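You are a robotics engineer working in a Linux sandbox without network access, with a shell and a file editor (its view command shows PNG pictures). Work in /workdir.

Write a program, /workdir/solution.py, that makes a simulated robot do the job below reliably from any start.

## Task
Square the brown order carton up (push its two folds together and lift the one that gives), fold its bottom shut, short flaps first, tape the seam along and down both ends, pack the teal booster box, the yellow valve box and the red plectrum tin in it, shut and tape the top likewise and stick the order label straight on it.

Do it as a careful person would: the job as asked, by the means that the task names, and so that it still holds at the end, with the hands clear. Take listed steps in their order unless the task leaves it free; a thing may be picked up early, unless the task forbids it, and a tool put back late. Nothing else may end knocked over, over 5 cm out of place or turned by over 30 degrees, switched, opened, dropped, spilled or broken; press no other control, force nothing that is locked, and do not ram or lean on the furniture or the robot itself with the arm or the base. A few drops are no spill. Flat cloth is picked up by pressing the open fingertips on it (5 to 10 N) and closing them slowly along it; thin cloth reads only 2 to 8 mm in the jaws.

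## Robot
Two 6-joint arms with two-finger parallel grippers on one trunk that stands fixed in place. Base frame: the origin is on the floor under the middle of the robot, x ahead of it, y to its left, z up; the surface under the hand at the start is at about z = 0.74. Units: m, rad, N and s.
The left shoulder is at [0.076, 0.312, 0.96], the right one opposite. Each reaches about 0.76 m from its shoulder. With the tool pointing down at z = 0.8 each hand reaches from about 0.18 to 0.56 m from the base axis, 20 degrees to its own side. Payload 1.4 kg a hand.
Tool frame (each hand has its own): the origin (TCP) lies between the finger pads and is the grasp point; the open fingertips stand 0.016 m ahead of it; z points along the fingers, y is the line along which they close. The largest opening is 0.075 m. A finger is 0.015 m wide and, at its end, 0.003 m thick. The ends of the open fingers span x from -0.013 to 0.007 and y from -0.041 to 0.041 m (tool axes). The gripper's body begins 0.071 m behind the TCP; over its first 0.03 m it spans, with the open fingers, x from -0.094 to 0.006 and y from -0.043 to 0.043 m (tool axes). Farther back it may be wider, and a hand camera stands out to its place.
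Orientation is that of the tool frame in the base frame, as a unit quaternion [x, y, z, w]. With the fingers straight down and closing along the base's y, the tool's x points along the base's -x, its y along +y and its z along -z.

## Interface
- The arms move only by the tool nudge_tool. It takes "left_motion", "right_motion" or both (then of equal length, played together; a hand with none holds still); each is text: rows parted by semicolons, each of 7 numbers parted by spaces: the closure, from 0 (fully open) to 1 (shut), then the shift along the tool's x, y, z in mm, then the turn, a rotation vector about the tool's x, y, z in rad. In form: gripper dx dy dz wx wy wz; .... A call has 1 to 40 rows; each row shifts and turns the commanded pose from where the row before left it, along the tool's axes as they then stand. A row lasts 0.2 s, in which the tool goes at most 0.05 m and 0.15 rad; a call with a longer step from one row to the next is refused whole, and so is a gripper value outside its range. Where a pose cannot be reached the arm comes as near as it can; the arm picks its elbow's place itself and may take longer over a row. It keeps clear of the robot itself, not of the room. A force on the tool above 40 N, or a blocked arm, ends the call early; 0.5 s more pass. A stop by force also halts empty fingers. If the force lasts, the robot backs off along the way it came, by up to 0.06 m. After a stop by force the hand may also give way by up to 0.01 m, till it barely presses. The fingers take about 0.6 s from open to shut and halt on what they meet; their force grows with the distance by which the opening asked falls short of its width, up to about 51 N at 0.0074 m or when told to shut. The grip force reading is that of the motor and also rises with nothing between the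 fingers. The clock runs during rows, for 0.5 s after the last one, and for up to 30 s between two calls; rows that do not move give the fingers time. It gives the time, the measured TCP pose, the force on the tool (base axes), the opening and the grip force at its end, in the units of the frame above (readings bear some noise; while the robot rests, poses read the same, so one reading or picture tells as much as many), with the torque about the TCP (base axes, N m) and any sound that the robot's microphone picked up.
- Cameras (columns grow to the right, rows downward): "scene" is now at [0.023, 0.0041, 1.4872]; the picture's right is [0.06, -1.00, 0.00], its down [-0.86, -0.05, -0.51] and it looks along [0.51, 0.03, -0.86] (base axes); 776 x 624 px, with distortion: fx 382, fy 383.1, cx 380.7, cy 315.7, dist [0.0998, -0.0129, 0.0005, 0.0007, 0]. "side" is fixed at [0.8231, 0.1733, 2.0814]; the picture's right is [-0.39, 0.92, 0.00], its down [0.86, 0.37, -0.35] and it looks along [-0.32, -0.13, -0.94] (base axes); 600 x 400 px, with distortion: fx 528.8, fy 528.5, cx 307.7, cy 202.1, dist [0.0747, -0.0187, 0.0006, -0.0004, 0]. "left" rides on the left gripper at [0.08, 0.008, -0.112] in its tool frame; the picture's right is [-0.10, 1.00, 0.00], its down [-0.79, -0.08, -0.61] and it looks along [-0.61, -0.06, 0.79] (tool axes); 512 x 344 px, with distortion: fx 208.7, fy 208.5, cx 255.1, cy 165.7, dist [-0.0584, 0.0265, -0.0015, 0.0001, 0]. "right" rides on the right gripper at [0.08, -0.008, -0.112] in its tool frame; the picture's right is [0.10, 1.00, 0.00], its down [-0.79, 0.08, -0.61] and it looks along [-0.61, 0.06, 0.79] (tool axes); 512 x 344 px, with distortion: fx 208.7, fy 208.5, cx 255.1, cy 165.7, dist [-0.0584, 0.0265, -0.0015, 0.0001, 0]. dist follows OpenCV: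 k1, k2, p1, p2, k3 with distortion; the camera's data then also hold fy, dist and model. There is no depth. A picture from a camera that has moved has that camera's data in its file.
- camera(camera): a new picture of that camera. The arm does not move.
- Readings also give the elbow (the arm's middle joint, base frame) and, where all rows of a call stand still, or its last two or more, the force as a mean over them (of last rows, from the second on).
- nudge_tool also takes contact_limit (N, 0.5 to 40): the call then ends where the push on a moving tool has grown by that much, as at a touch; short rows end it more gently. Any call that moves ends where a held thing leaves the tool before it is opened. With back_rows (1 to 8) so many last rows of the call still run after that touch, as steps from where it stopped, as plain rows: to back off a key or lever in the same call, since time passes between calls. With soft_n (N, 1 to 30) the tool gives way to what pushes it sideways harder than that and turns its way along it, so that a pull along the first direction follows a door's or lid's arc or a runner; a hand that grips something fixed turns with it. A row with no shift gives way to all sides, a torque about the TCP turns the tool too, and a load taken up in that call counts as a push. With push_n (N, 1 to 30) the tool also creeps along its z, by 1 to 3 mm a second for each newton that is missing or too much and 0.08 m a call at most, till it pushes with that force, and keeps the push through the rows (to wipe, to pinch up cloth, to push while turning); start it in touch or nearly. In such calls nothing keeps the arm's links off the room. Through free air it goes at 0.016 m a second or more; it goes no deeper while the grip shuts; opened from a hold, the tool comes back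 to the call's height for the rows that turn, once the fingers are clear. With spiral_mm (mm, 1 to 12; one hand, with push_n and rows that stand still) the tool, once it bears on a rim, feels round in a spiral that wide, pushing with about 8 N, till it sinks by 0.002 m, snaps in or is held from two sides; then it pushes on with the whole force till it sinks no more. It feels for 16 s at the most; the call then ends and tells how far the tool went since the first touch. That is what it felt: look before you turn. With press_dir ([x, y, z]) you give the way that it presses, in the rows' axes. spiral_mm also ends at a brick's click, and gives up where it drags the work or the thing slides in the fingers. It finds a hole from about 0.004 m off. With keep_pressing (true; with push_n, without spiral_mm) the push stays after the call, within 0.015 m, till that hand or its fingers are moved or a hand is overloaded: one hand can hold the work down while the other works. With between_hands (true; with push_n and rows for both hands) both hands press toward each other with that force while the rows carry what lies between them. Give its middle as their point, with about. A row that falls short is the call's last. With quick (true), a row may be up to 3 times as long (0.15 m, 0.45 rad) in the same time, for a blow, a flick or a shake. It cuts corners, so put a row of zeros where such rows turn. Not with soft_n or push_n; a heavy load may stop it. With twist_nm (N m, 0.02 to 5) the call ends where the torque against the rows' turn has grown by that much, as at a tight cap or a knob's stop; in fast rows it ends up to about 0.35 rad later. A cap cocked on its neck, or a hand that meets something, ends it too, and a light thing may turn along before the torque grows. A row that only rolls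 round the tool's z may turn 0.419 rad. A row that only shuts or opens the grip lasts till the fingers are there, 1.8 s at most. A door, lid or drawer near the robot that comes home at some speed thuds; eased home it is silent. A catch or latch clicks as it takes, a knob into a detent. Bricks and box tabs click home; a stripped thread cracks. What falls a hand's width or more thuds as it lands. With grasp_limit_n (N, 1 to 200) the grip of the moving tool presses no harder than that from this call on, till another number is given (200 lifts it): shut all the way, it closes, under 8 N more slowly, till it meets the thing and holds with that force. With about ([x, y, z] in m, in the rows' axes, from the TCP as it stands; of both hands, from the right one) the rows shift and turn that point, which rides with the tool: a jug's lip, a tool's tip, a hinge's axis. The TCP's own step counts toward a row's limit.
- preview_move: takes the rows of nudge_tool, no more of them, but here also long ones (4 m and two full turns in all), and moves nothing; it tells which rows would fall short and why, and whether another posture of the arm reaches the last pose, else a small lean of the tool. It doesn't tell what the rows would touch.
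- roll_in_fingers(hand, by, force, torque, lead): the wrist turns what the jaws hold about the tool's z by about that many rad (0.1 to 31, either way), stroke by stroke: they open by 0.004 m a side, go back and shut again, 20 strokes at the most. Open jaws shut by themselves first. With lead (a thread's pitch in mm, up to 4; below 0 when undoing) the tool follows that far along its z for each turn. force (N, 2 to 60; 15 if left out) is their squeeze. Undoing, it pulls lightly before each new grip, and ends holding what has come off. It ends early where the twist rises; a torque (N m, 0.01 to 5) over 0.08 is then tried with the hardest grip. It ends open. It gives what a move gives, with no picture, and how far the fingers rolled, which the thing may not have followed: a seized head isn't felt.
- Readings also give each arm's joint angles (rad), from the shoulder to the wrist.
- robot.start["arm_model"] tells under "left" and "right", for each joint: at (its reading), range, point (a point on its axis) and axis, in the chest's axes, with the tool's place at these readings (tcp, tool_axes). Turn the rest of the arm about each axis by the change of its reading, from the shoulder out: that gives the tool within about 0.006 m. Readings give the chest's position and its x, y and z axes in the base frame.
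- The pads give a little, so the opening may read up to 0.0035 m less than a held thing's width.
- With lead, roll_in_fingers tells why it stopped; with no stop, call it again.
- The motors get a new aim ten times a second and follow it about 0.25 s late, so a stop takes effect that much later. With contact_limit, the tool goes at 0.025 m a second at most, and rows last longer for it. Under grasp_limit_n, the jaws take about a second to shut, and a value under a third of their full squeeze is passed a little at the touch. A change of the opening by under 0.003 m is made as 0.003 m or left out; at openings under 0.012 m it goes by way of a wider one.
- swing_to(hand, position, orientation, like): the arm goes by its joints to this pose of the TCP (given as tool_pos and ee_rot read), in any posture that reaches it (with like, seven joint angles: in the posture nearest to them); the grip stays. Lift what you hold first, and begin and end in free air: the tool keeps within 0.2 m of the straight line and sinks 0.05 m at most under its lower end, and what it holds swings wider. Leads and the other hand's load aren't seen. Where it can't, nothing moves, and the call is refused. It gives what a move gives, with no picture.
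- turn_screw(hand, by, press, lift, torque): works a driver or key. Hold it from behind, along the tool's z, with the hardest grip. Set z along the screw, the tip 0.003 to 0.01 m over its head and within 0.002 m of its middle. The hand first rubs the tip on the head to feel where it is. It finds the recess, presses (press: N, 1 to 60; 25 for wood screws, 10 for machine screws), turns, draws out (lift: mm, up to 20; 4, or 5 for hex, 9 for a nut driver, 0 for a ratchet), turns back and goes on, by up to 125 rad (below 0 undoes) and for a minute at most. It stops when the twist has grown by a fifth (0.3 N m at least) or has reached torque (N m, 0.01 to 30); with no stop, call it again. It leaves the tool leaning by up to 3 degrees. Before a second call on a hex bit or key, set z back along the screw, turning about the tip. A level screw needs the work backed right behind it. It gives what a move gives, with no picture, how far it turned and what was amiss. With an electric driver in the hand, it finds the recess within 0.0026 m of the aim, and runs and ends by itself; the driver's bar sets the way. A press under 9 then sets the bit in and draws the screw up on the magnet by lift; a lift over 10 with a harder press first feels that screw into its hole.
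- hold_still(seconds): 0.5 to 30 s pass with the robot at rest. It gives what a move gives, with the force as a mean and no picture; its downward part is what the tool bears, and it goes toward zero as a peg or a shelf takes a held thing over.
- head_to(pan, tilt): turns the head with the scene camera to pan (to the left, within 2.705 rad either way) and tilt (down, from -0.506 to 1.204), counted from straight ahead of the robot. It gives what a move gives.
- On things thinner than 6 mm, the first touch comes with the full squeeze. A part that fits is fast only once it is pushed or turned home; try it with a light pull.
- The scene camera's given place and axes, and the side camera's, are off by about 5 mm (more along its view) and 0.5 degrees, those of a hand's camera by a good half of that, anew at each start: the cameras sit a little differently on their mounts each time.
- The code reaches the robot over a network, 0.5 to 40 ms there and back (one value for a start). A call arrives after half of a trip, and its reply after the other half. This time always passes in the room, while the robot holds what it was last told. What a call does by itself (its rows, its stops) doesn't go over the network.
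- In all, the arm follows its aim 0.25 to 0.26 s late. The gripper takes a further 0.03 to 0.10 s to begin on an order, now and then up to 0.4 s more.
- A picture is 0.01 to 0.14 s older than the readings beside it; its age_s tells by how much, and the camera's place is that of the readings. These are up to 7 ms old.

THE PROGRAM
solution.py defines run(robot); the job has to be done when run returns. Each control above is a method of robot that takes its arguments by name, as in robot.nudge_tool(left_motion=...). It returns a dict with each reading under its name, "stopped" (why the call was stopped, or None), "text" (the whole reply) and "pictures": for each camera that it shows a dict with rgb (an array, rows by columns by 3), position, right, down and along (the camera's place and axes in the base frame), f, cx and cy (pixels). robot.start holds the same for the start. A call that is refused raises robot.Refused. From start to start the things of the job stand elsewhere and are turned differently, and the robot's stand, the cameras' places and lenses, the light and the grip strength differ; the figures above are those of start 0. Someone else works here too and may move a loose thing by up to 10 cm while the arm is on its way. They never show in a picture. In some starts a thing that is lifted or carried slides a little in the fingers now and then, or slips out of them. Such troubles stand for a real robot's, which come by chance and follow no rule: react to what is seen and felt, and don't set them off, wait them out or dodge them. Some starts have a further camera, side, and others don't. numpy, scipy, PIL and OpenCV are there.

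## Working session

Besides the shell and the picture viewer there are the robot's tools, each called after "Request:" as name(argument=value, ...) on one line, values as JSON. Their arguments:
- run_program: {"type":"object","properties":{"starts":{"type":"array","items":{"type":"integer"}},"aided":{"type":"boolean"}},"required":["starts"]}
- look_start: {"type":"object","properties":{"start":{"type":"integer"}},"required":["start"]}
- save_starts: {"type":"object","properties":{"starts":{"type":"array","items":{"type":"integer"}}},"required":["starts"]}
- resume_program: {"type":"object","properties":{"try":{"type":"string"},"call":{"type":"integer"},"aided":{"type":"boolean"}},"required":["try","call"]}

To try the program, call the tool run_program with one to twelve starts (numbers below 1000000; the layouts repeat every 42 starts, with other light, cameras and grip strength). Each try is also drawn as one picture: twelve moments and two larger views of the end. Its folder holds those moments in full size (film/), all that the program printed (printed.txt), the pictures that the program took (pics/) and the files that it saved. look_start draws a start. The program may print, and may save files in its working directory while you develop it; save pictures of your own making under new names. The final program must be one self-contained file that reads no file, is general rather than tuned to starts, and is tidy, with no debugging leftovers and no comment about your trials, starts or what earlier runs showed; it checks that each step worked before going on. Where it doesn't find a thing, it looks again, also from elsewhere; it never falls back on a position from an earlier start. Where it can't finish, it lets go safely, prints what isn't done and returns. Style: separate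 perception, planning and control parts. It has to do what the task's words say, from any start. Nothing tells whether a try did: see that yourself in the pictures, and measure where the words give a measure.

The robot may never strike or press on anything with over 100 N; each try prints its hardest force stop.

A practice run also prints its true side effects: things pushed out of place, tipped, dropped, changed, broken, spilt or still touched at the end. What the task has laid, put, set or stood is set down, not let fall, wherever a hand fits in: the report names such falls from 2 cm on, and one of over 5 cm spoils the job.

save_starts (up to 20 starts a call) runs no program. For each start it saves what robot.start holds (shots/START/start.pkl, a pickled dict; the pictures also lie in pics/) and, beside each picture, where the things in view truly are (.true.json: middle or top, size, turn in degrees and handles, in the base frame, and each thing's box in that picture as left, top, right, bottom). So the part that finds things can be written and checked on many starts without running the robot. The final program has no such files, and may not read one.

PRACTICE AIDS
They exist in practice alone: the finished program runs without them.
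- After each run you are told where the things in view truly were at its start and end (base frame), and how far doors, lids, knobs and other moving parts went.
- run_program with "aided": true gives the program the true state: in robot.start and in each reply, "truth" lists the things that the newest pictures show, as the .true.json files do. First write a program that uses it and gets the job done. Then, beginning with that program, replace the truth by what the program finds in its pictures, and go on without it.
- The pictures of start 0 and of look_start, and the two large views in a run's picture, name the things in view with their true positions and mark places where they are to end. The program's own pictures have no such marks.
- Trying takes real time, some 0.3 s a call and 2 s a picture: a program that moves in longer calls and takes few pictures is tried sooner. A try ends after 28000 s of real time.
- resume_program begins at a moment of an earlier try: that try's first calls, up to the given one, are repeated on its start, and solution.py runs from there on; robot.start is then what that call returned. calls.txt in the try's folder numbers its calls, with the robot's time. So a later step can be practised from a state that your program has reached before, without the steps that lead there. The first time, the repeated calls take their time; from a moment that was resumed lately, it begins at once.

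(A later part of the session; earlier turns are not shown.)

```bash
cd /workdir; cat dev/moves.py dev/things.py
```

```text
# ======================================================================================
# Planning: how the hands are held
# ======================================================================================
def resting(hand):
    """Drawn back to the side, out of the head camera's view of the table."""
    out = heading(-40 * side(hand))
    return pose(shoulder(hand) + 0.22 * out + 0.06 * Z, pointing(out, 70))


SIGHTING = np.array([[0.2, 0.4, 1.7, 0.9, 1.3, 0.2], [0.3, 0.7, 1.7, 0.4, 0.6, 1.4], [0.6, 0.1, 2.4, -0.1, 1.7, 1.6],     # joint angles in
                     [0.9, 0.6, 1.1, 1.2, 1.8, 1.2], [1.0, 0.7, 1.6, 1.0, 2.5, -0.1], [0.5, 0.3, 1.8, 0.9, 1.2, -1.3]])   # which a hand sees the table


def leaning(towards, lean):
    """The tool pointing down with its tip swung this way, along which the jaws close."""
    return axes(sin(lean) * towards - cos(lean) * Z, x=np.cross(towards, Z))


def direction(C, local):
    return C[:3, :3] @ np.asarray(local, float)


class Drag:
    """Slides the carton over the table under two fingertips."""

    def __init__(self, start, end, spots):
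        self.start, self.end, self.spots = start, end, spots
        line = unit(direction(blend(start, end, 0.5), (spots['right'] - spots['left']) * (1, 1, 0)))
        self.R = {h: eased(h, [at(start, p), at(end, p) + 0.04 * Z, at(start, p) + 0.04 * Z], leaning(line, -20 * side(h)))
                  for h, p in spots.items()}

    def goals(self, done, press=0.0, pull=0.0, up=0.0):
        before, now, after = (blend(self.start, self.end, done + d) for d in (-0.01, 0, 0.01))
        ways = {h: at(after, p) - at(before, p) for h, p in self.spots.items()}
        longest = max(map(np.linalg.norm, ways.values()))
        return {h: touch(at(now, p) + up * Z, self.R[h], pull * ways[h] / longest - press * Z) for h, p in self.spots.items()}


class Squaring:
    """Raises the flat carton to a tube: the left tip stands against the left fold, the right hand takes the other.
    The carton only gives if the line of the push runs through both creases, so each fold is met by a fingertip's edge."""
    START = ((2, 8), (8, 13))                                       # degrees, N
    RAISE = ((50, 12), (65, 10), (80, 8))
    FLAT = 18                                                       # degrees, up to which it counts as flat
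    AWAY = 0.03                                                     # from the right fold, where the hand comes down
    STOP = NAIL - 0.003 * Y

    def __init__(self, C, force):
        self.C, self.along = C, C[:3, 0]
        self.give = ((8, force), (16, force - 3), (25, 15), (35, 13))
        self.left = eased('left', [self.left_fold() + up * Z for up in (0, 0.025)], leaning(self.along, 27))

    @staticmethod
    def opening(angle):
        return float(np.interp(angle, (35, 80), (JAWS, 0.05)))

    def pad(self, angle):
        return NAIL - self.opening(angle) / 2 * Y - np.interp(angle, (16, 50), (0, 0.004)) * Z

    def right(self, angle):
        lean = np.interp(angle, (2, 12, 35, 65), (20, 15, 16, 30))
        return eased('right', [self.corner(a) + 0.03 * Z for a in (0, angle)], leaning(self.along, -lean))

    def left_fold(self):
        return at(self.C, (-LENGTH / 2, 0, 0))

    def corner(self, angle):
        return at(self.C, (LENGTH / 2 + WIDTH * cos(angle), 0, BOARD + WIDTH * sin(angle)))

    def stop(self, push=0.0, press=0.0, back=0.0, up=0.0):
        return touch(self.left_fold() - back * self.along + up * Z, self.left, push * self.along - press * Z, self.STOP)

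    def beside(self, angle, back, up, press=0.0):
        return touch(self.corner(angle) + back * self.along + up * Z, self.right(angle), -press * Z, self.pad(angle))

    def push(self, angle, force, rise):
        line = unit(self.corner(angle) - self.left_fold() - BOARD * Z)
        return {'left': self.stop(force * line @ self.along, 4),
                'right': touch(self.corner(angle) + rise * Z, self.right(angle), -force * line, self.pad(angle))}

    def straddle(self, angle, press=0.0, torque=0.4):
        """The right hand astride the upper right corner, one tip on the top and one on the wall."""
        up, over = cos(angle) * self.along + sin(angle) * Z, cos(angle) * Z - sin(angle) * self.along
        pitch, outer = max(55, angle / 2), NAIL - self.opening(angle) / 2 * Y
        below = self.opening(angle) * cos(pitch) / sin(angle)
        place = self.corner(angle) - below * up - BOARD * over
        R = eased('right', place, leaning(self.along, pitch - 90), outer, margin=0.15)
        return Goal(pose(place - R @ outer, R), torque / (WIDTH - below / 2) * over - press * Z)


def standing_up(tube, end, done, lift, bend=25):
    """The right hand's pose while it tips the tube onto its far end, holding the upper flap at the near end."""
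    floor = blend(tube, end, done)
    R = floor[:3, :3] @ turn(X, -90 * done)
    middle = floor[:3, 3] + (np.abs(R[2]) @ (END, HEIGHT / 2 + FLAP, FLANK) + lift) * Z
    hinge, flap = np.array([0.01, -HEIGHT / 2, FLANK - BOARD / 2]), -turn(X, 15 * done - 25)[:, 1]
    grip = pose(hinge + 0.05 * flap, turn(X, 15 * done - bend) @ axes(cos(58) * Y - sin(58) * X, y=-Z))
    return pose(middle, R) @ grip


ENDS = {'left': -X, 'right': X}
FLANKS = {'left': Y, 'right': -Y}


def on_flap(C, level, out, angle, along, off=0.0):
    """A place on the outer face of the flap on this side, folded in by this angle, and that face's normal."""
    hinge = at(C, out * (END - BOARD / 2, FLANK - BOARD / 2, 0) + level * Z)
    out = direction(C, out)
    normal = sin(angle) * Z + cos(angle) * out
    return hinge + along * (cos(angle) * Z - sin(angle) * out) + (BOARD / 2 + off) * normal, normal


class ShortFlaps:
    """Both are pushed at once, slanting down, so that the table keeps the carton from sliding or shearing. If only one
    gives, that one braces the carton, and its hand can stand against the wall while the other flap is started."""

    def __init__(self, C, level):
        self.C, self.level = C, level

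    def _press(self, hand, angle, force, off, along=None, steepness=50):
        along = along or np.interp(angle, (75, 125), (0.055, 0.045))
        place, normal = on_flap(self.C, self.level, ENDS[hand], angle, along, off)
        R = pointing(-direction(self.C, ENDS[hand]), np.interp(angle, (0, 100, 140), (steepness, 62, 72)))
        return touch(place, eased(hand, place, R, margin=0.15), -force * normal)

    def one(self, hand, angle, force=0.0, off=0.0):
        other = other_hand(hand)
        return {hand: self._press(hand, angle, force, off, None, 36), other: self._press(other, 0, force * cos(angle), off, -0.017, 36)}

    def both(self, angle, force=0.0, off=0.0):
        return {h: self._press(h, angle, force, off) for h in HANDS}

    def clear(self):
        return {h: goal.shifted(0.05 * Z) for h, goal in self.both(0, off=0.04).items()}


class LongFlap:
    """One hand folds the long flap on its side, the other stands against the opposite side, just above its hinge if
    the flap there is still upright. Each pushes along the line from its wrist to its tip, in which the arm is stiffest.
    The packed boxes keep the near short flap from being creased deeply, so it springs up and would jam the first long
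    flap. Then the other hand stands astride the opposite long flap, and its inner finger holds the short one down."""
    PUSHES = ((8, 5.5), (18, 6.5), (30, 7), (42, 7.5), (55, 8), (70, 8.5), (82, 9), (90, 11))     # degrees, N

    def __init__(self, C, level, hand, other_angle):
        self.C, self.level, self.hand, self.other = C, level, hand, other_hand(hand)
        self.stop = 0.015 if other_angle < 25 else -0.017
        self.astride = level == UPRIGHT and other_angle < 25
        self.openings = {hand: 0, self.other: 0.04 * self.astride}
        self.play = dict.fromkeys(HANDS, 0.0)

    @property
    def inward(self):
        return {h: -direction(self.C, out) for h, out in FLANKS.items()}

    def _straddle(self, force, off, up=0.0):
        inward, along = self.inward[self.other], self.C[:3, 0]
        place = at(self.C, (FLANK + min(off, 0.016) - self.play[self.other]) * FLANKS[self.other] + (-0.052, 0, self.level - 0.006 + up))
        R = axes(sin(13) * along + sin(4) * inward - Z, x=-along)
        return touch(place, eased(self.other, place, R, axis=R[:, 1]), force * inward - 1.5 * Z * (not up), NAIL - side(self.other) * 0.02 * Y)

    def _press(self, hand, angle, along, force, off):
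        if self.astride and hand == self.other:
            return self._straddle(force, off)
        place = on_flap(self.C, self.level, FLANKS[hand], angle, along, off)[0] + self.play[hand] * self.inward[hand]
        place -= 0.025 * self.astride * self.C[:3, 0]
        normal, facing = (on_flap(self.C, self.level, FLANKS[hand], a, 0)[1] for a in (0.92 * angle, np.clip(angle - 10, 15, 65)))
        R = axes(sin(13) * self.C[:3, 0] - cos(13) * facing, x=-self.C[:3, 0])
        return touch(place, eased(hand, place, R, margin=0.15, axis=R[:, 1]), -force * normal)

    def clear(self):
        goals = {h: self._press(h, 0, 0.08, 0, 0.055) for h in HANDS}
        return {**goals, self.other: self._straddle(0, 0.016, 0.115)} if self.astride else goals

    def walls(self, force=0.0, off=0.0):
        return {h: self._press(h, 0, -0.02, force, off) for h in HANDS}

    def goals(self, angle, force=0.0, off=0.0, shift=0.0):
        flap = self._press(self.hand, angle, np.interp(angle, (0, 30, 90), (0.054, 0.058, 0.052)), force, off)
        return {self.hand: flap.shifted(shift * self.inward[self.hand]),
                self.other: self._press(self.other, 0, self.stop, force * cos(0.92 * angle), off)}


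def flap_pinch(C, level):
    """The left hand's grip on the long flap nearest to the right hand."""
    return pose(on_flap(C, level, -Y, 0, 0.052, -BOARD / 2)[0], pointing(C[:3, 0], 45 if level == BOTTOM_UP else 60))


class Lane:
    """The tape's way over the carton: s runs along the seam towards the robot, z up from the carton's top."""
    WALL, TOP = END + ROLLER_RADIUS, ROLLER_RADIUS                   # of the roller's middle
    FLEX = 0.0011                                                    # m / N that the roller yields unread

    def __init__(self, C, level):
        self.travel, self.across = -C[:3, 0], -C[:3, 1]
        self.top, self.tail, self.grip = at(C, (level + BOARD / 2) * Z), TAILS[level], TAPING
        self.ahead = self.higher = self.drift = 0.0                  # of the reading, from the roller itself

    def place(self, s, z, aside=0.0):
        return self.top + s * self.travel + aside * self.across + z * Z

    def gun(self, s, z, lean, forward=0.0, up=0.0, aside=0.0):
        """The roller at this place, the gun standing on it and leaning towards the robot."""
        R = axes(self.across, x=-sin(lean) * self.travel - cos(lean) * Z)
        place = self.place(s + self.ahead, z + self.higher, aside - self.drift)
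        return Goal(pose(place - R @ ROLLER, R) @ self.grip, forward * self.travel + up * Z, at(inv(self.grip), ROLLER))

    def roller(self, tool):
        """Its s, its z, and how far it is to the side."""
        place = at(tool @ inv(self.grip), ROLLER) - self.top
        return place @ self.travel - self.ahead, place[2] - self.higher, place @ self.across

    def over_both_flaps(self, z, press=0.0, aside=0.0):
        return touch(self.place(0.05, z, aside), pointing(-self.travel, 60), -press * Z)

    def beside_the_tape(self, z, press=0.0):
        R = eased('left', self.place(0, 0, -0.062), pointing(turn(Z, 40) @ self.across, 48), axis=Z)
        return touch(self.place(0, z, -0.062), R, -press * Z)


ROLLING = 1


class Flip:
    """Turns the carton end over end: it is lifted between two fingertips beside its centre of gravity, swings round,
    and is drawn down over its lowest edge. The right hand rolls along, so that the friction at its tip helps.
    A stage tells how far the tips are towards the robot, their height, and that roll."""
    WHOLE = ((-0.032, 0.083, 0), (-0.005, 0.13, 25), (0.01, 0.16, 60), (-0.005, 0.198, 90), (-0.03, 0.198, 115),
             (-0.03, 0.172, 115), (0.0, 0.168, 115), (0.02, 0.153, 115), (0.04, 0.132, 115), (0.058, 0.105, 115))
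    HALF = ((0.003, 0.108, 0), (0.02, 0.135, 25), (0.02, 0.165, 60), (-0.03, 0.165, 90),
            (-0.03, 0.14, 90), (-0.01, 0.12, 90), (0.01, 0.098, 90))

    def __init__(self, C, quarters):
        self.C = C
        self.stages = np.array(self.HALF) * (quarters, 1, max(quarters, 0)) if quarters else np.array(self.WHOLE)
        self.middle = np.array([0.03 * quarters, 0.12, 0])
        self.inward = {h: -direction(C, out) for h, out in FLANKS.items()}
        self.play = dict.fromkeys(HANDS, 0.0)
        self.corner = {h: NAIL + np.clip(0.05 * self._axes(h, *self.stages[0])[:, 0] @ self.inward[h], -0.007, 0.007) * X for h in HANDS}

    def _axes(self, hand, s, z, roll):
        down, inward = 5 + roll * ROLLING if hand == 'right' else 22, self.inward[hand]
        if hand == 'right' and not ROLLING:
            inward = turn(Z, 20) @ inward
        R = axes(cos(14) * inward - sin(14) * Z, x=-cos(down) * self.C[:3, 0] - sin(down) * Z)
        return eased(hand, [self.place(hand, s, z, off) for off in (0, 0.02)], R, margin=0.15, axis=Z)

    def place(self, hand, s, z, off):
        return at(self.C, (FLANK + off - self.play[hand]) * FLANKS[hand] + (-s, 0, z))

    def clasp(self, s, z, roll, force=0.0, off=0.0):
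        """A hand that stands at a slant meets the wall with the corner of its tip."""
        return {h: touch(self.place(h, s, z, off), self._axes(h, s, z, roll), force * (0.1 * Z + self.inward[h]), self.corner[h])
                for h in HANDS}

    def walls(self, force=0.0, off=0.0):
        return self.clasp(*self.middle, force, off)

    def clear(self, s):
        places = {h: self.place(h, s, 0.2, 0.05) for h in HANDS}
        return {h: touch(p, eased(h, p, self._axes(h, s, 0.2, 0), margin=0.15, axis=Z)) for h, p in places.items()}


def tilted(along, tilt, lean):
    """The tool pointing down with its x along this line, its tip swung that way by tilt and to the left by lean."""
    return turn(along, lean) @ pointing(along, 90 - tilt)


HAND_BALLS = np.array([[x, y, -0.085, 0.026] for x in (-0.07, -0.02) for y in (-0.022, 0.022)]       # middle, radius
                      + [[-0.028, 0, -0.04, 0.026], [-0.008, 0, -0.005, 0.012], [-0.044, 0, -0.125, 0.033],
                         [-0.044, 0, -0.166, 0.04], [0.08, 0, -0.112, 0.02], [0.035, 0, -0.125, 0.012]])


def gap_to_carton(balls, C, height):
    """From a hand whose balls have their middles at these places."""
    beyond = np.abs(at(inv(C), balls) - height / 2 * Z) - (END, FLANK, height / 2)
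    return (np.linalg.norm(np.maximum(beyond, 0), axis=-1) + np.minimum(beyond.max(axis=-1), 0) - HAND_BALLS[:, 3]).min(axis=-1)


def moving_cost(room, C, spot):
    gaps = [room.gap(blend(C, spot, f), (-END, -FLANK), (END, FLANK)) for f in (0.5, 1)]
    front, (distance, angle) = at(spot, corners((-END, -FLANK, 0), (END, FLANK, 0)))[:, 0].min(), apart(C, spot)
    return lack(*gaps, front + 0.04 - room.edge, wanted=0.02) + 0.6 * (distance > 0) + (distance / 0.12) ** 2 + (angle / 60) ** 2


class Packing:
    """The left hand takes an item across its width and sets it on the carton's floor. The hand is nearly as long as
    the carton, so an item that goes to an end is held off its middle. A manner tells which way along the item the
    hand faces as it picks, its tilt and its lean."""
    PLACES = {'teal booster box': (0.026, 1, 0),                     # the grip along the item, its row, the least tilt
              'yellow valve box': (0.037, -1, 0),
              'red plectrum tin': (-0.022, -1, 25)}

    def __init__(self, name, item, C, manner=(1, 0, 0)):
        self.item, self.C, self.manner, self.size = item, C, manner, ITEMS[name]
        self.off_middle, self.row, least = self.PLACES[name]
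        self.tilt = next((deg for deg in range(least, 45, 2) if solve('left', self._tool(1, 1, 0.05, deg))[1] > 0.06), 45)

    def picking(self, way, tilt, lean):
        along, height = way * self.item[:3, 0], self.size[2] / 2 + 0.016 - min(0.022, self.size[2] - 0.005)
        return pose(self.item[:3, 3] + self.off_middle * along + height * Z, tilted(along, tilt, lean))

    @property
    def pick(self):
        return self.picking(*self.manner)

    @property
    def held(self):
        way, tilt, _ = self.manner
        return inv(self.picking(way, tilt, 0)) @ pose(self.item[:3, 3], axes(Z, x=way * self.item[:3, 0]))

    def _tool(self, ahead, aside, z, tilt):
        """Once it is all the way ahead, the hand's camera is clear of the near flap."""
        s = min(0.04, 0.08 * cos(tilt) + 0.112 * sin(tilt) - 0.083) - 0.005 * (1 - ahead) * np.sign(tilt - 10)
        lateral = aside * self.row * (WIDTH / 2 - self.size[1] / 2 - 0.016)
        return pose(at(self.C, (s, lateral, z)), tilted(self.C[:3, 0], tilt, 12 * aside * self.row))

    def _holding(self, ahead, aside, z):
        """With the item's lowest corner at this height."""
        for tilt in range(self.tilt, 60):
            T = self._tool(ahead, aside, z, self.tilt)
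            T = pose(T[:3, 3], self._tool(ahead, aside, z, tilt)[:3, :3])
            T = shifted(T, (T[2, 3] - at(T @ self.held, corners(-self.size / 2, self.size / 2))[:, 2].min()) * Z)
            if solve('left', T)[1] > 0.05:
                break
        return T

    def way_in(self):
        return [self._holding(*stage) for stage in ((0, 0, UPRIGHT + FLAP + 0.025), (0, 0, 0.14), (0, 0.3, 0.09), (1, 1, 0.06), (1, 1, FLOOR))]

    def raised(self, height):
        """Above the tray."""
        place = self.pick[:3, 3] * (1, 1, 0) + height * Z
        return pose(place, eased('left', place, self.pick[:3, :3], ZERO))


def plan_packing(room, name, item, C, movable=True):
    """How to take the item, and where the carton has to stand to be out of that hand's way and within its reach."""
    manners = np.array(list(itertools.product((1, -1), range(-21, 46, 3), range(-21, 22, 3))))
    picks = list(itertools.starmap(Packing(name, item, C).picking, manners))
    balls = np.array([at(T, HAND_BALLS[:, :3]) for T in picks])
    margins = np.array([min(solve('left', shifted(T, up * Z))[1] for up in (0, 0.06)) for T in picks])
    awkward = (5 * lack(margins, wanted=0.1) + lack((room.gap_to_fence(balls) - HAND_BALLS[:, 3]).min(axis=1), wanted=0.01)
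               + abs(manners[:, 2]) / 10)
    spots = [flat_pose(x, y, deg) for x in np.arange(0.34, 0.49, 0.02) for y in np.arange(-0.13, 0.08, 0.01) for deg in range(-50, 1, 10)]
    best, least = None, np.inf
    for price, spot in sorted(((moving_cost(room, C, spot), spot) for spot in [C] + spots * movable), key=lambda pair: pair[0]):
        if price >= least:
            break
        plan = Packing(name, item, spot)
        costs = (price + awkward + ((plan.tilt - Packing.PLACES[name][2]) / 6) ** 2 + ((manners[:, 1] - plan.tilt) / 12) ** 2
                 + 3 * lack(gap_to_carton(balls, spot, UPRIGHT + FLAP)))
        if costs.min() < least:
            best, least, plan.manner = plan, costs.min(), tuple(manners[costs.argmin()])
    say('packing', best.C[:2, 3], yaw_of(best.C), best.tilt, best.manner, least)
    return best


class Labelling:
    """The right hand pinches the end of the label that stands out from its feeder, peels it upward and lays it on the
    carton far end first. The left hand presses it on."""
    BITE, FREE = 0.01, 0.102                                         # of the label in the jaws, and ahead of them
    PEEL = ((0.002, 0.015, 30), (0.008, 0.035, 40), (0.018, 0.06, 45), (0.03, 0.09, 45), (0.03, 0.13, 35))
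    MIDDLE = np.array([0.0, -0.028, UPRIGHT + BOARD / 2])

    def __init__(self, label, C, roll, swivel):
        self.label, self.C, self.roll, self.swivel = label, C, roll, swivel

    def _grip(self, frame, place, pitch):
        R = turn(Y, pitch - 27) @ turn(Z, self.swivel) @ axes(cos(27) * X - sin(27) * Z, x=self.roll * Y)
        return touch(at(frame, place), frame[:3, :3] @ R).T

    def pinch(self, ahead=0.0, up=0.0, pitch=27):
        return self._grip(self.label, (self.BITE - LABEL[0] / 2 + ahead, 0, up), pitch)

    def way_to_pinch(self):
        T = self.pinch()
        return [shifted(T, up * Z - back * T[:3, 2]) for back, up in ((0.05, 0.07), (0.04, 0), (0, 0))]

    def lay(self, slope, up=0.0, back=0.0):
        far_end = self.MIDDLE + LABEL[0] / 2 * X
        return self._grip(self.C, far_end + self.FREE * (sin(slope) * Z - cos(slope) * X) + (-back, 0, up), 30)

    def press(self, along, force=0.0, up=0.0, across=0.0):
        R = eased('left', at(self.C, self.MIDDLE + [[-0.05, 0, 0], [0.05, 0, 0.05]]), pointing(direction(self.C, heading(-70)), 38), axis=Z)
        return touch(at(self.C, self.MIDDLE + (along, across, up)), R, -force * Z)

    def cost(self):
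        way = self.way_to_pinch()
        margin = min(solve('right', T)[1] for T in way + [self.pinch(*self.PEEL[3]), self.lay(42, 0.02), self.lay(4, back=0.04)])
        gap = min(gap_to_carton(at(T, HAND_BALLS[:, :3]), self.C, UPRIGHT + BOARD) for T in way)
        return 3 * lack(margin, wanted=0.15) + 3 * lack(gap) + (self.swivel / 15) ** 2


def plan_labelling(room, label, C):
    """How to take the label, and where the carton has to stand to be out of that hand's way and within its reach."""
    spots = [flat_pose(x, y, deg) for x in np.arange(0.34, 0.5, 0.02) for y in np.arange(-0.12, 0.13, 0.02) for deg in range(-40, 31, 10)]
    best, least = None, np.inf
    for price, spot in sorted(((moving_cost(room, C, spot), spot) for spot in [C] + spots), key=lambda pair: pair[0]):
        if price >= least:
            break
        for roll, swivel in itertools.product((1, -1), (0, -12, 12, -24, 24)):
            plan = Labelling(label, spot, roll, swivel)
            total = price + plan.cost() if price + (swivel / 15) ** 2 < least else np.inf
            if total < least:
                best, least = plan, total
    return best


# ======================================================================================
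# The things of the job
# ======================================================================================
# The carton's frame lies on the table, x along the long walls. Its origin is under the middle of the
# carton, or of the lower long wall while the carton is still flat or lies as a tube.
LENGTH, WIDTH, HEIGHT, FLAP, BOARD = 0.22, 0.15, 0.10, 0.075, 0.0035
END, FLANK = LENGTH / 2 + BOARD, WIDTH / 2 + BOARD         # from the middle to the outer faces
BOTTOM_UP, UPRIGHT = 0.1775, 0.105                         # height of the upper long flaps' hinges
FLOOR = 0.008                                              # height of the upright carton's floor

# The gun's frame is in the middle of its handle, x towards its head, z up while it lies on the table.
GUN_LEVEL, GUN_WEIGHT = TABLE + 0.029, 4.0
GUN_BALANCE = np.array([0.11, 0.01, 0.0])
ROLL, ROLL_RADIUS = np.array([0.1295, 0.026, 0.0]), 0.0535
ROLLER, ROLLER_RADIUS = np.array([0.2355, -0.0335, 0.0]), 0.012
TAILS = {BOTTOM_UP: 0.055, UPRIGHT: 0.04}                  # of tape down each end wall: the two tapes must not meet

# Items and label have their frames in their middles, x along their length (away from the robot, for the label).
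ITEMS = {'red plectrum tin': np.array([0.085, 0.052, 0.022]),
         'teal booster box': np.array([0.105, 0.055, 0.042]),
         'yellow valve box': np.array([0.100, 0.040, 0.040])}
TRAY_LEVEL = TABLE + 0.004
LABEL, LABEL_LEVEL = np.array([0.114, 0.076, 0.0]), TABLE + 0.075
CLEAR = TABLE + BOTTOM_UP + FLAP + 0.02                    # nothing of the job stands this high
```

```bash
cd /workdir; cat dev/core.py
```

```text
import collections
import contextlib
import functools
import itertools
import re

import cv2
import numpy as np
from scipy.spatial.distance import cdist
from scipy.spatial.transform import Rotation


class Failed(Exception):
    """A step did not work."""


def check(condition, trouble):
    if not condition:
        raise Failed(trouble)


# ======================================================================================
# Geometry
# ======================================================================================
X, Y, Z = np.eye(3)
ZERO = np.zeros(3)
HANDS = ('left', 'right')
TABLE = 0.74


def sin(deg):
    return np.sin(np.radians(deg))


def cos(deg):
    return np.cos(np.radians(deg))


def unit(v):
    return np.asarray(v, float) / np.linalg.norm(v)


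def heading(deg):
    return np.array([cos(deg), sin(deg), 0.0])


def bearing(v):
    return float(np.degrees(np.arctan2(v[1], v[0])))


def wrap(deg, period=360):
    return (deg + period / 2) % period - period / 2


def turn(axis, deg):
    return Rotation.from_rotvec(unit(axis) * np.radians(deg)).as_matrix()


def rotvec(R):
    return Rotation.from_matrix(R).as_rotvec()


def axes(z, x=None, y=None):
    """The rotation with this z axis whose x (or y) axis lies nearest to the given one."""
    z = unit(z)
    x = np.cross(y, z) if x is None else np.asarray(x, float)
    x = unit(x - z * (x @ z))
    return np.column_stack([x, np.cross(z, x), z])


def pose(p, R=np.eye(3)):
    T = np.eye(4)
    T[:3, :3], T[:3, 3] = R, p
    return T


def flat_pose(x, y, deg, z=TABLE):
    return pose([x, y, z], turn(Z, deg))


def yaw_of(T):
    return bearing(T[:3, 0])


def inv(T):
    return pose(-T[:3, :3].T @ T[:3, 3], T[:3, :3].T)


def at(T, p):
    return np.asarray(p, float) @ T[:3, :3].T + T[:3, 3]


def shifted(T, d):
    return pose(T[:3, 3] + d, T[:3, :3])


def blend(A, B, f):
    spin = Rotation.from_rotvec(f * rotvec(A[:3, :3].T @ B[:3, :3])).as_matrix()
    return pose(A[:3, 3] + f * (B[:3, 3] - A[:3, 3]), A[:3, :3] @ spin)


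def apart(A, B):
    """Distance and angle (degrees) between two poses."""
    return np.linalg.norm(A[:3, 3] - B[:3, 3]), np.degrees(np.linalg.norm(rotvec(A[:3, :3].T @ B[:3, :3])))


def near(A, B, distance, angle):
    return bool(np.all(np.array(apart(A, B)) < (distance, angle)))


def corners(low, high):
    return np.array([[x, y, z] for x in (low[0], high[0]) for y in (low[1], high[1]) for z in (low[2], high[2])])


def steps_between(A, B, step, spin):
    distance, angle = apart(A, B)
    return max(1, int(np.ceil(max(distance / step, np.radians(angle) / spin))))


# ======================================================================================
# The robot's arms
# ======================================================================================
LOW = np.array([-2.583, -1.536, 0.40, -1.536, 0.035, -2.059])
HIGH = np.array([3.019, 2.059, 3.054, 1.536, 3.107, 2.059])
UPPER_ARM, FOREARM, ELBOW_CRANK = 0.264, 0.25224, 0.24018
STIFFNESS = np.array([80.0, 80.0, 80.0, 10.0, 10.0, 10.0])         # N m / rad
JOINT_LAG = np.array([0.0055, 0.015, 0.0145, 0.015, 0.0145, 0.012])  # rad lost to friction
JOINT_SAG = np.array([0.0, 0.002, 0.003, 0.0, 0.0, 0.0])
JOINT_DOUBT = np.array([0.6, 1.2, 1.2, 0.15, 0.15, 0.12])           # N m of friction
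JAWS = 0.075
PINCHED = 0.001                                                    # the jaws read more than this on card
NO_LOAD = (0.0, ZERO)
NAIL = np.array([-0.003, 0.0, 0.016])                              # middle of the fingertips, tool frame


def side(hand):
    return 1 if hand == 'right' else -1


def other_hand(hand):
    return HANDS[hand == 'left']


def shoulder(hand):
    return np.array([0.06, -0.3 * side(hand), 0.9601])


def solve(hand, T):
    """Joint angles for a tool pose, and by how much they stay within the limits."""
    s, x, z = side(hand), T[:3, 0], T[:3, 2]
    rel = T[:3, 3] - 0.1663 * z - 0.044 * x - shoulder(hand)
    azimuth = np.arctan2(rel[1], rel[0])
    out, across = heading(np.degrees(azimuth)), heading(np.degrees(azimuth) + 90)
    yaw, pitch = np.arcsin(np.clip(z @ across, -1, 1)), np.arctan2(-z[2], z @ out)
    x0 = np.cross(across, out * np.cos(pitch) - Z * np.sin(pitch))
    roll = np.arctan2(x @ np.cross(z, x0), x @ x0)
    r, up = np.hypot(rel[0], rel[1]) - 0.02 - 0.074 * np.cos(pitch), rel[2] + 0.074 * np.sin(pitch)
    a, b, span = UPPER_ARM, FOREARM, np.hypot(r, up)
    d = np.clip(span, 0.02, a + b - 1e-6)
    q2 = np.arctan2(r, up) - np.arccos(np.clip((a * a + d * d - b * b) / (2 * a * d), -1, 1))
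    q3 = np.pi - np.arccos(np.clip((a * a + b * b - d * d) / (2 * a * b), -1, 1)) + ELBOW_CRANK
    q = np.array([s * azimuth, q2, q3, pitch - q2 - q3 + np.pi / 2, np.pi / 2 - s * yaw, s * roll])
    return q, min((q - LOW).min(), (HIGH - q).min(), (a + b - span - 0.005) * 8)


def chain(hand, q):
    """The tool pose, a point on each joint's axis, and those axes."""
    s = side(hand)
    out, across = heading(np.degrees(s * q[0])), heading(np.degrees(s * q[0]) + 90)

    def pitched(angle):
        return out * np.cos(angle) - Z * np.sin(angle)

    base = shoulder(hand)
    second = base + 0.02 * out
    elbow = second + UPPER_ARM * pitched(q[1] - np.pi / 2)
    fourth = elbow + FOREARM * pitched(q[1] + q[2] - np.pi / 2 - ELBOW_CRANK)
    d = pitched(q[1] + q[2] + q[3] - np.pi / 2)
    wrist, yaw = fourth + 0.074 * d, -s * (q[4] - np.pi / 2)
    z, x0 = d * np.cos(yaw) + across * np.sin(yaw), np.cross(across, d)
    x = x0 * np.cos(s * q[5]) + np.cross(z, x0) * np.sin(s * q[5])
    tool = pose(wrist + 0.1663 * z + 0.044 * x, np.column_stack([x, np.cross(z, x), z]))
    return tool, np.array([base, second, elbow, fourth, wrist, wrist]), np.array([s * Z, across, across, across, s * x0, s * z])


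def forward(hand, q):
    return chain(hand, q)[0]


def jacobian(hand, q, point=ZERO):
    """Of a point given in the tool frame."""
    tool, points, joint_axes = chain(hand, q)
    return np.vstack([np.cross(joint_axes, at(tool, point) - points).T, joint_axes.T])


def nearest_posture(hand, T):
    """The joint angles for a pose. Beyond their limits the tool tilts, so that the fingertips still get to their place."""
    q, margin = solve(hand, T)
    low, high = LOW + 0.04, HIGH - 0.04
    for _ in range(3 * (margin < 0.04)):
        q = np.clip(q, low, high)
        J = jacobian(hand, q, NAIL)[:3] * ((q > low) & (q < high))
        q = q + J.T @ np.linalg.solve(J @ J.T + 1e-4 * np.eye(3), at(T, NAIL) - at(forward(hand, q), NAIL))
    return np.clip(q, low, high)


def pointing(towards, pitch):
    """The tool pointing this way over the table and so many degrees downward, with its camera underneath."""
    return axes(cos(pitch) * towards - sin(pitch) * Z, x=-sin(pitch) * towards - cos(pitch) * Z)


def reach(hand, places, R, point=NAIL):
    """The least margin to the joint limits with a point of the tool at these places."""
    return min(solve(hand, pose(p - R @ point, R))[1] for p in np.atleast_2d(places))


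def eased(hand, places, R, point=NAIL, margin=0.08, axis=None):
    """The orientation, turned as little as the arm needs to reach all these places: forward or back, or about an axis."""
    if axis is None:
        axis = np.cross(np.mean(np.atleast_2d(places), axis=0) - shoulder(hand), Z)
    options = [turn(axis, deg) @ R for deg in sorted(range(-46, 47, 2), key=abs)]
    for option in options:
        if reach(hand, places, option, point) >= margin:
            return option
    return max(options, key=lambda option: reach(hand, places, option, point))


class Misreading:
    """How an arm's readings are off: by an angle in each joint, and by a shift. In the arm's usual posture the two
    nearly cancel at the TCP. The numbers are the six angles in degrees, and what is left there."""
    USUAL = np.array([0.0, 0.45, 1.8, 0.9, 1.57, 0.0])
    DOUBT = (0.7, 0.5, 0.7, 2.5, 1.8, 2.5, 0.005, 0.004, 0.004)

    def __init__(self, hand, numbers=np.zeros(9)):
        self.hand, self.angles = hand, np.radians(numbers[:6])
        self.shift = numbers[6:9] - jacobian(hand, self.USUAL)[:3] @ self.angles

    def _bent(self, T, angles):
        q = solve(self.hand, T)[0]
        return forward(self.hand, q + angles) @ inv(forward(self.hand, q)) @ T

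    def true(self, reading):
        return shifted(self._bent(reading, self.angles), self.shift)

    def reading(self, T):
        return self._bent(shifted(T, -self.shift), -self.angles)


class Goal:
    """A tool pose, with the force that the tool is to put on its work at a point of the tool."""

    def __init__(self, T, force=ZERO, point=NAIL, torque=ZERO):
        self.T = T
        self.wrench = np.concatenate([force, np.cross(T[:3, :3] @ point, force) + torque])

    @classmethod
    def of(cls, goal):
        return goal if isinstance(goal, cls) else cls(goal)

    def towards(self, other, f):
        wrench = self.wrench + f * (other.wrench - self.wrench)
        return Goal(blend(self.T, other.T, f), wrench[:3], ZERO, wrench[3:])

    def shifted(self, d):
        return Goal(shifted(self.T, d), self.wrench[:3], ZERO, self.wrench[3:])


def touch(place, R, force=ZERO, point=NAIL):
    """The goal that brings a point of the tool to a place."""
    return Goal(pose(place - R @ point, R), force, point)


class Arms:
    """Drives both arms. The joints are springs with friction, so the command leads each goal by the deflection that its
    force, the load in the hand and the friction will cause. Goals are true poses; aims are as the robot reads them."""

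    def __init__(self, robot):
        self.robot, self.state = robot, robot.start
        self.misreading = {h: Misreading(h) for h in HANDS}
        self.aim, self.goal, self.slack, self.trim = {}, {}, {}, {}
        self.opening = {h: JAWS for h in HANDS}
        self.load = dict.fromkeys(HANDS, NO_LOAD)
        self.sounds = []
        for hand in HANDS:
            self._take_over(hand)

    def _take_over(self, hand):
        self.aim[hand], self.goal[hand] = self.reading(hand), Goal(self.pose(hand))
        self.slack[hand], self.trim[hand] = np.zeros(6), np.zeros(6)

    def correct(self, hand, misreading):
        self.misreading[hand] = misreading
        self.goal[hand] = Goal(self.pose(hand))

    def reading(self, hand):
        return pose(self.state[hand + '_tool_pos'], Rotation.from_quat(self.state[hand + '_ee_rot']).as_matrix())

    def joints(self, hand):
        return solve(hand, self.reading(hand))[0]

    def pose(self, hand):
        return self.misreading[hand].true(self.reading(hand))

    def _posture(self, hand, goal):
        return nearest_posture(hand, self.misreading[hand].reading(goal.T))

    def tip(self, hand, point=NAIL):
        return at(self.pose(hand), point)

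    def width(self, hand):
        return self.state[hand + '_width']

    def _lead(self, hand, q, wrench):
        """The command that holds the joints at these angles."""
        weight, centre = self.load[hand]
        torque = jacobian(hand, q).T @ wrench + jacobian(hand, q, centre)[2] * weight
        q = q + torque / STIFFNESS + JOINT_LAG * self.slack[hand] - JOINT_SAG + self.trim[hand]
        return forward(hand, np.clip(q, LOW + 0.02, HIGH - 0.02))

    def _command(self, hand, goal):
        q, before = self._posture(hand, goal), self._posture(hand, self.goal[hand])
        self.goal[hand] = goal
        self.slack[hand] = np.clip(self.slack[hand] + (q - before) / 0.004, -1, 1)
        return self._lead(hand, q, goal.wrench)

    def _rows(self, ways):
        def row(hand, D):
            return ' '.join('%.5f' % v for v in (1 - self.opening[hand] / JAWS, *D[:3, 3] * 1000, *rotvec(D[:3, :3])))

        return {h + '_motion': ';'.join(row(h, inv(A) @ B) for A, B in zip(way, way[1:41])) for h, way in ways.items()}

    def _halt_where_short(self, ways):
        """The robot would silently change a command that it cannot follow, so a hand stops just before such a row."""
        halted = set()
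        for _ in ways:
            found = re.findall(r'(left|right) hand would fall short: row (\d+)', self.robot.preview_move(**self._rows(ways))['text'])
            short = [(int(row), hand) for hand, row in found if hand in ways and hand not in halted]
            if not short:
                break
            row, hand = min(short)
            ways[hand][row:] = [ways[hand][row - 1]] * len(ways[hand][row:])
            halted.add(hand)
        return bool(halted)

    def _play(self, paths, **options):
        """Sends goals, one a row. False if some were out of reach."""
        ways, halted = {h: [self.aim[h]] for h in paths}, False
        for goals in zip(*paths.values()):
            aims = {h: self._command(h, g) for h, g in zip(paths, goals)}
            n = max(steps_between(way[-1], aims[h], 0.048, 0.145) for h, way in ways.items())
            for h, way in ways.items():
                way += [blend(way[-1], aims[h], (i + 1) / n) for i in range(n)]
        while any(len(way) > 1 for way in ways.values()):
            halted |= self._halt_where_short(ways)
            self.state = self.robot.nudge_tool(**self._rows(ways), **options)
            self.sounds += re.findall(r'rip|snap|thud', ''.join(re.findall(r'heard:.*', self.state['text'])))
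            if self.state['stopped']:
                for h in HANDS:
                    self._take_over(h)
                raise Failed(self.state['stopped'])
            ways = {h: way[min(40, len(way) - 1):] for h, way in ways.items()}
            self.aim.update({h: way[0] for h, way in ways.items()})
        return not halted

    def move(self, step=0.03, spin=0.12, rest=0, **ways):
        """Straight lines through each hand's goals; both hands reach their n-th goal together."""
        given = {h: ways.pop(h) for h in HANDS if h in ways}
        given = {h: [Goal.of(g) for g in (w if isinstance(w, list) else [w])] for h, w in given.items()}
        paths = {h: [self.goal[h]] for h in given}
        for k in range(max(map(len, given.values()))):
            legs = {h: (paths[h][-1], w[min(k, len(w) - 1)]) for h, w in given.items()}
            n = max(max(steps_between(a.T, b.T, step, spin), int(np.ceil(np.linalg.norm((a.wrench - b.wrench)[:3]) / 3)))
                    for a, b in legs.values())
            for h, (a, b) in legs.items():
                paths[h] += [a.towards(b, (i + 1) / n) for i in range(n)]
        return self._play({h: p[1:] + p[-1:] * rest for h, p in paths.items()}, **ways)

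    def both(self, stages, **options):
        return self.move(**{h: [stage[h] for stage in stages] for h in HANDS}, **options)

    def swing(self, step=0.045, **goals):
        """Through free air, joint by joint."""
        ends = {h: (nearest_posture(h, self.goal[h].T), nearest_posture(h, Goal.of(g).T)) for h, g in goals.items()}
        n = 1 + int(max(np.abs(b - a).max() for a, b in ends.values()) / 0.09)
        ways = {h: [forward(h, a + (b - a) * i / n) for i in range(1, n)] + [goals[h]] for h, (a, b) in ends.items()}
        if self.move(step=step, spin=0.14, rest=1, **ways):
            return True
        for hand, goal in goals.items():
            if not near(self.pose(hand), Goal.of(goal).T, 0.025, 10):
                self._swing_by_robot(hand, Goal.of(goal).T)
        return all(near(self.pose(h), Goal.of(g).T, 0.025, 10) for h, g in goals.items())

    def _swing_by_robot(self, hand, T):
        """Lets the robot find the way where it would not follow the rows."""
        end = self.misreading[hand].reading(T)
        try:
            self.state = self.robot.swing_to(hand=hand, position=list(end[:3, 3]),
                                             orientation=list(Rotation.from_matrix(end[:3, :3]).as_quat()))
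        except self.robot.Refused:
            return
        self._take_over(hand)
        if not self.state['stopped']:
            self.find_aim(hand)
            self.move(rest=1, **{hand: T})

    def find_aim(self, hand):
        """In free air the command can be told from where the joints stand."""
        self.aim[hand] = self._lead(hand, self.joints(hand), np.zeros(6))

    def shift(self, step=0.03, **offsets):
        """Moves on from the last goals, without their forces."""
        return self.move(step=step, **{h: shifted(self.goal[h].T, d) for h, d in offsets.items()})

    def jaws(self, rest=1, grasp_limit_n=None, **openings):
        self.opening.update(openings)
        options = {'grasp_limit_n': grasp_limit_n} if grasp_limit_n else {}
        return self._play({h: [self.goal[h]] * rest for h in openings}, **options)

    def wait(self, seconds):
        self.state = self.robot.hold_still(seconds=seconds)

    def insist(self, hand, gain=0.8, most=(0.06, 0.06, 0.06, 0.2, 0.2, 0.1)):
        """Adds what the joints still lack to the commands that follow."""
        lack = self._posture(hand, self.goal[hand]) - self.joints(hand)
        self.trim[hand] = np.clip(self.trim[hand] + gain * lack, -np.array(most), most)

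    def strive(self, within=0.004, rounds=3, step=0.012, **goals):
        """Goes to the goals against something that yields, pushing harder for as long as a tip falls short."""
        self.move(step=step, rest=1, **goals)
        for _ in range(rounds):
            short = max(np.linalg.norm(self.miss(h)) for h in goals)
            for hand in goals:
                self.insist(hand)
            if short < within:
                return True
            self.move(rest=1, **goals)
        return False

    def relax(self):
        self.trim = {h: np.zeros(6) for h in HANDS}

    def miss(self, hand, point=NAIL):
        """Where the point is, from where it should be."""
        return self.tip(hand, point) - at(self.goal[hand].T, point)

    def force(self, hand, point=NAIL):
        """What the hand puts on its work at that point, judged by how far the joints lag."""
        q = self.joints(hand)
        weight, centre = self.load[hand]
        lag = solve(hand, self.aim[hand])[0] - q - 0.7 * JOINT_LAG * self.slack[hand] + JOINT_SAG
        torque = STIFFNESS * lag - jacobian(hand, q, centre)[2] * weight
        return np.linalg.lstsq(jacobian(hand, q, point)[:3].T / JOINT_DOUBT[:, None], torque / JOINT_DOUBT, rcond=None)[0]
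```

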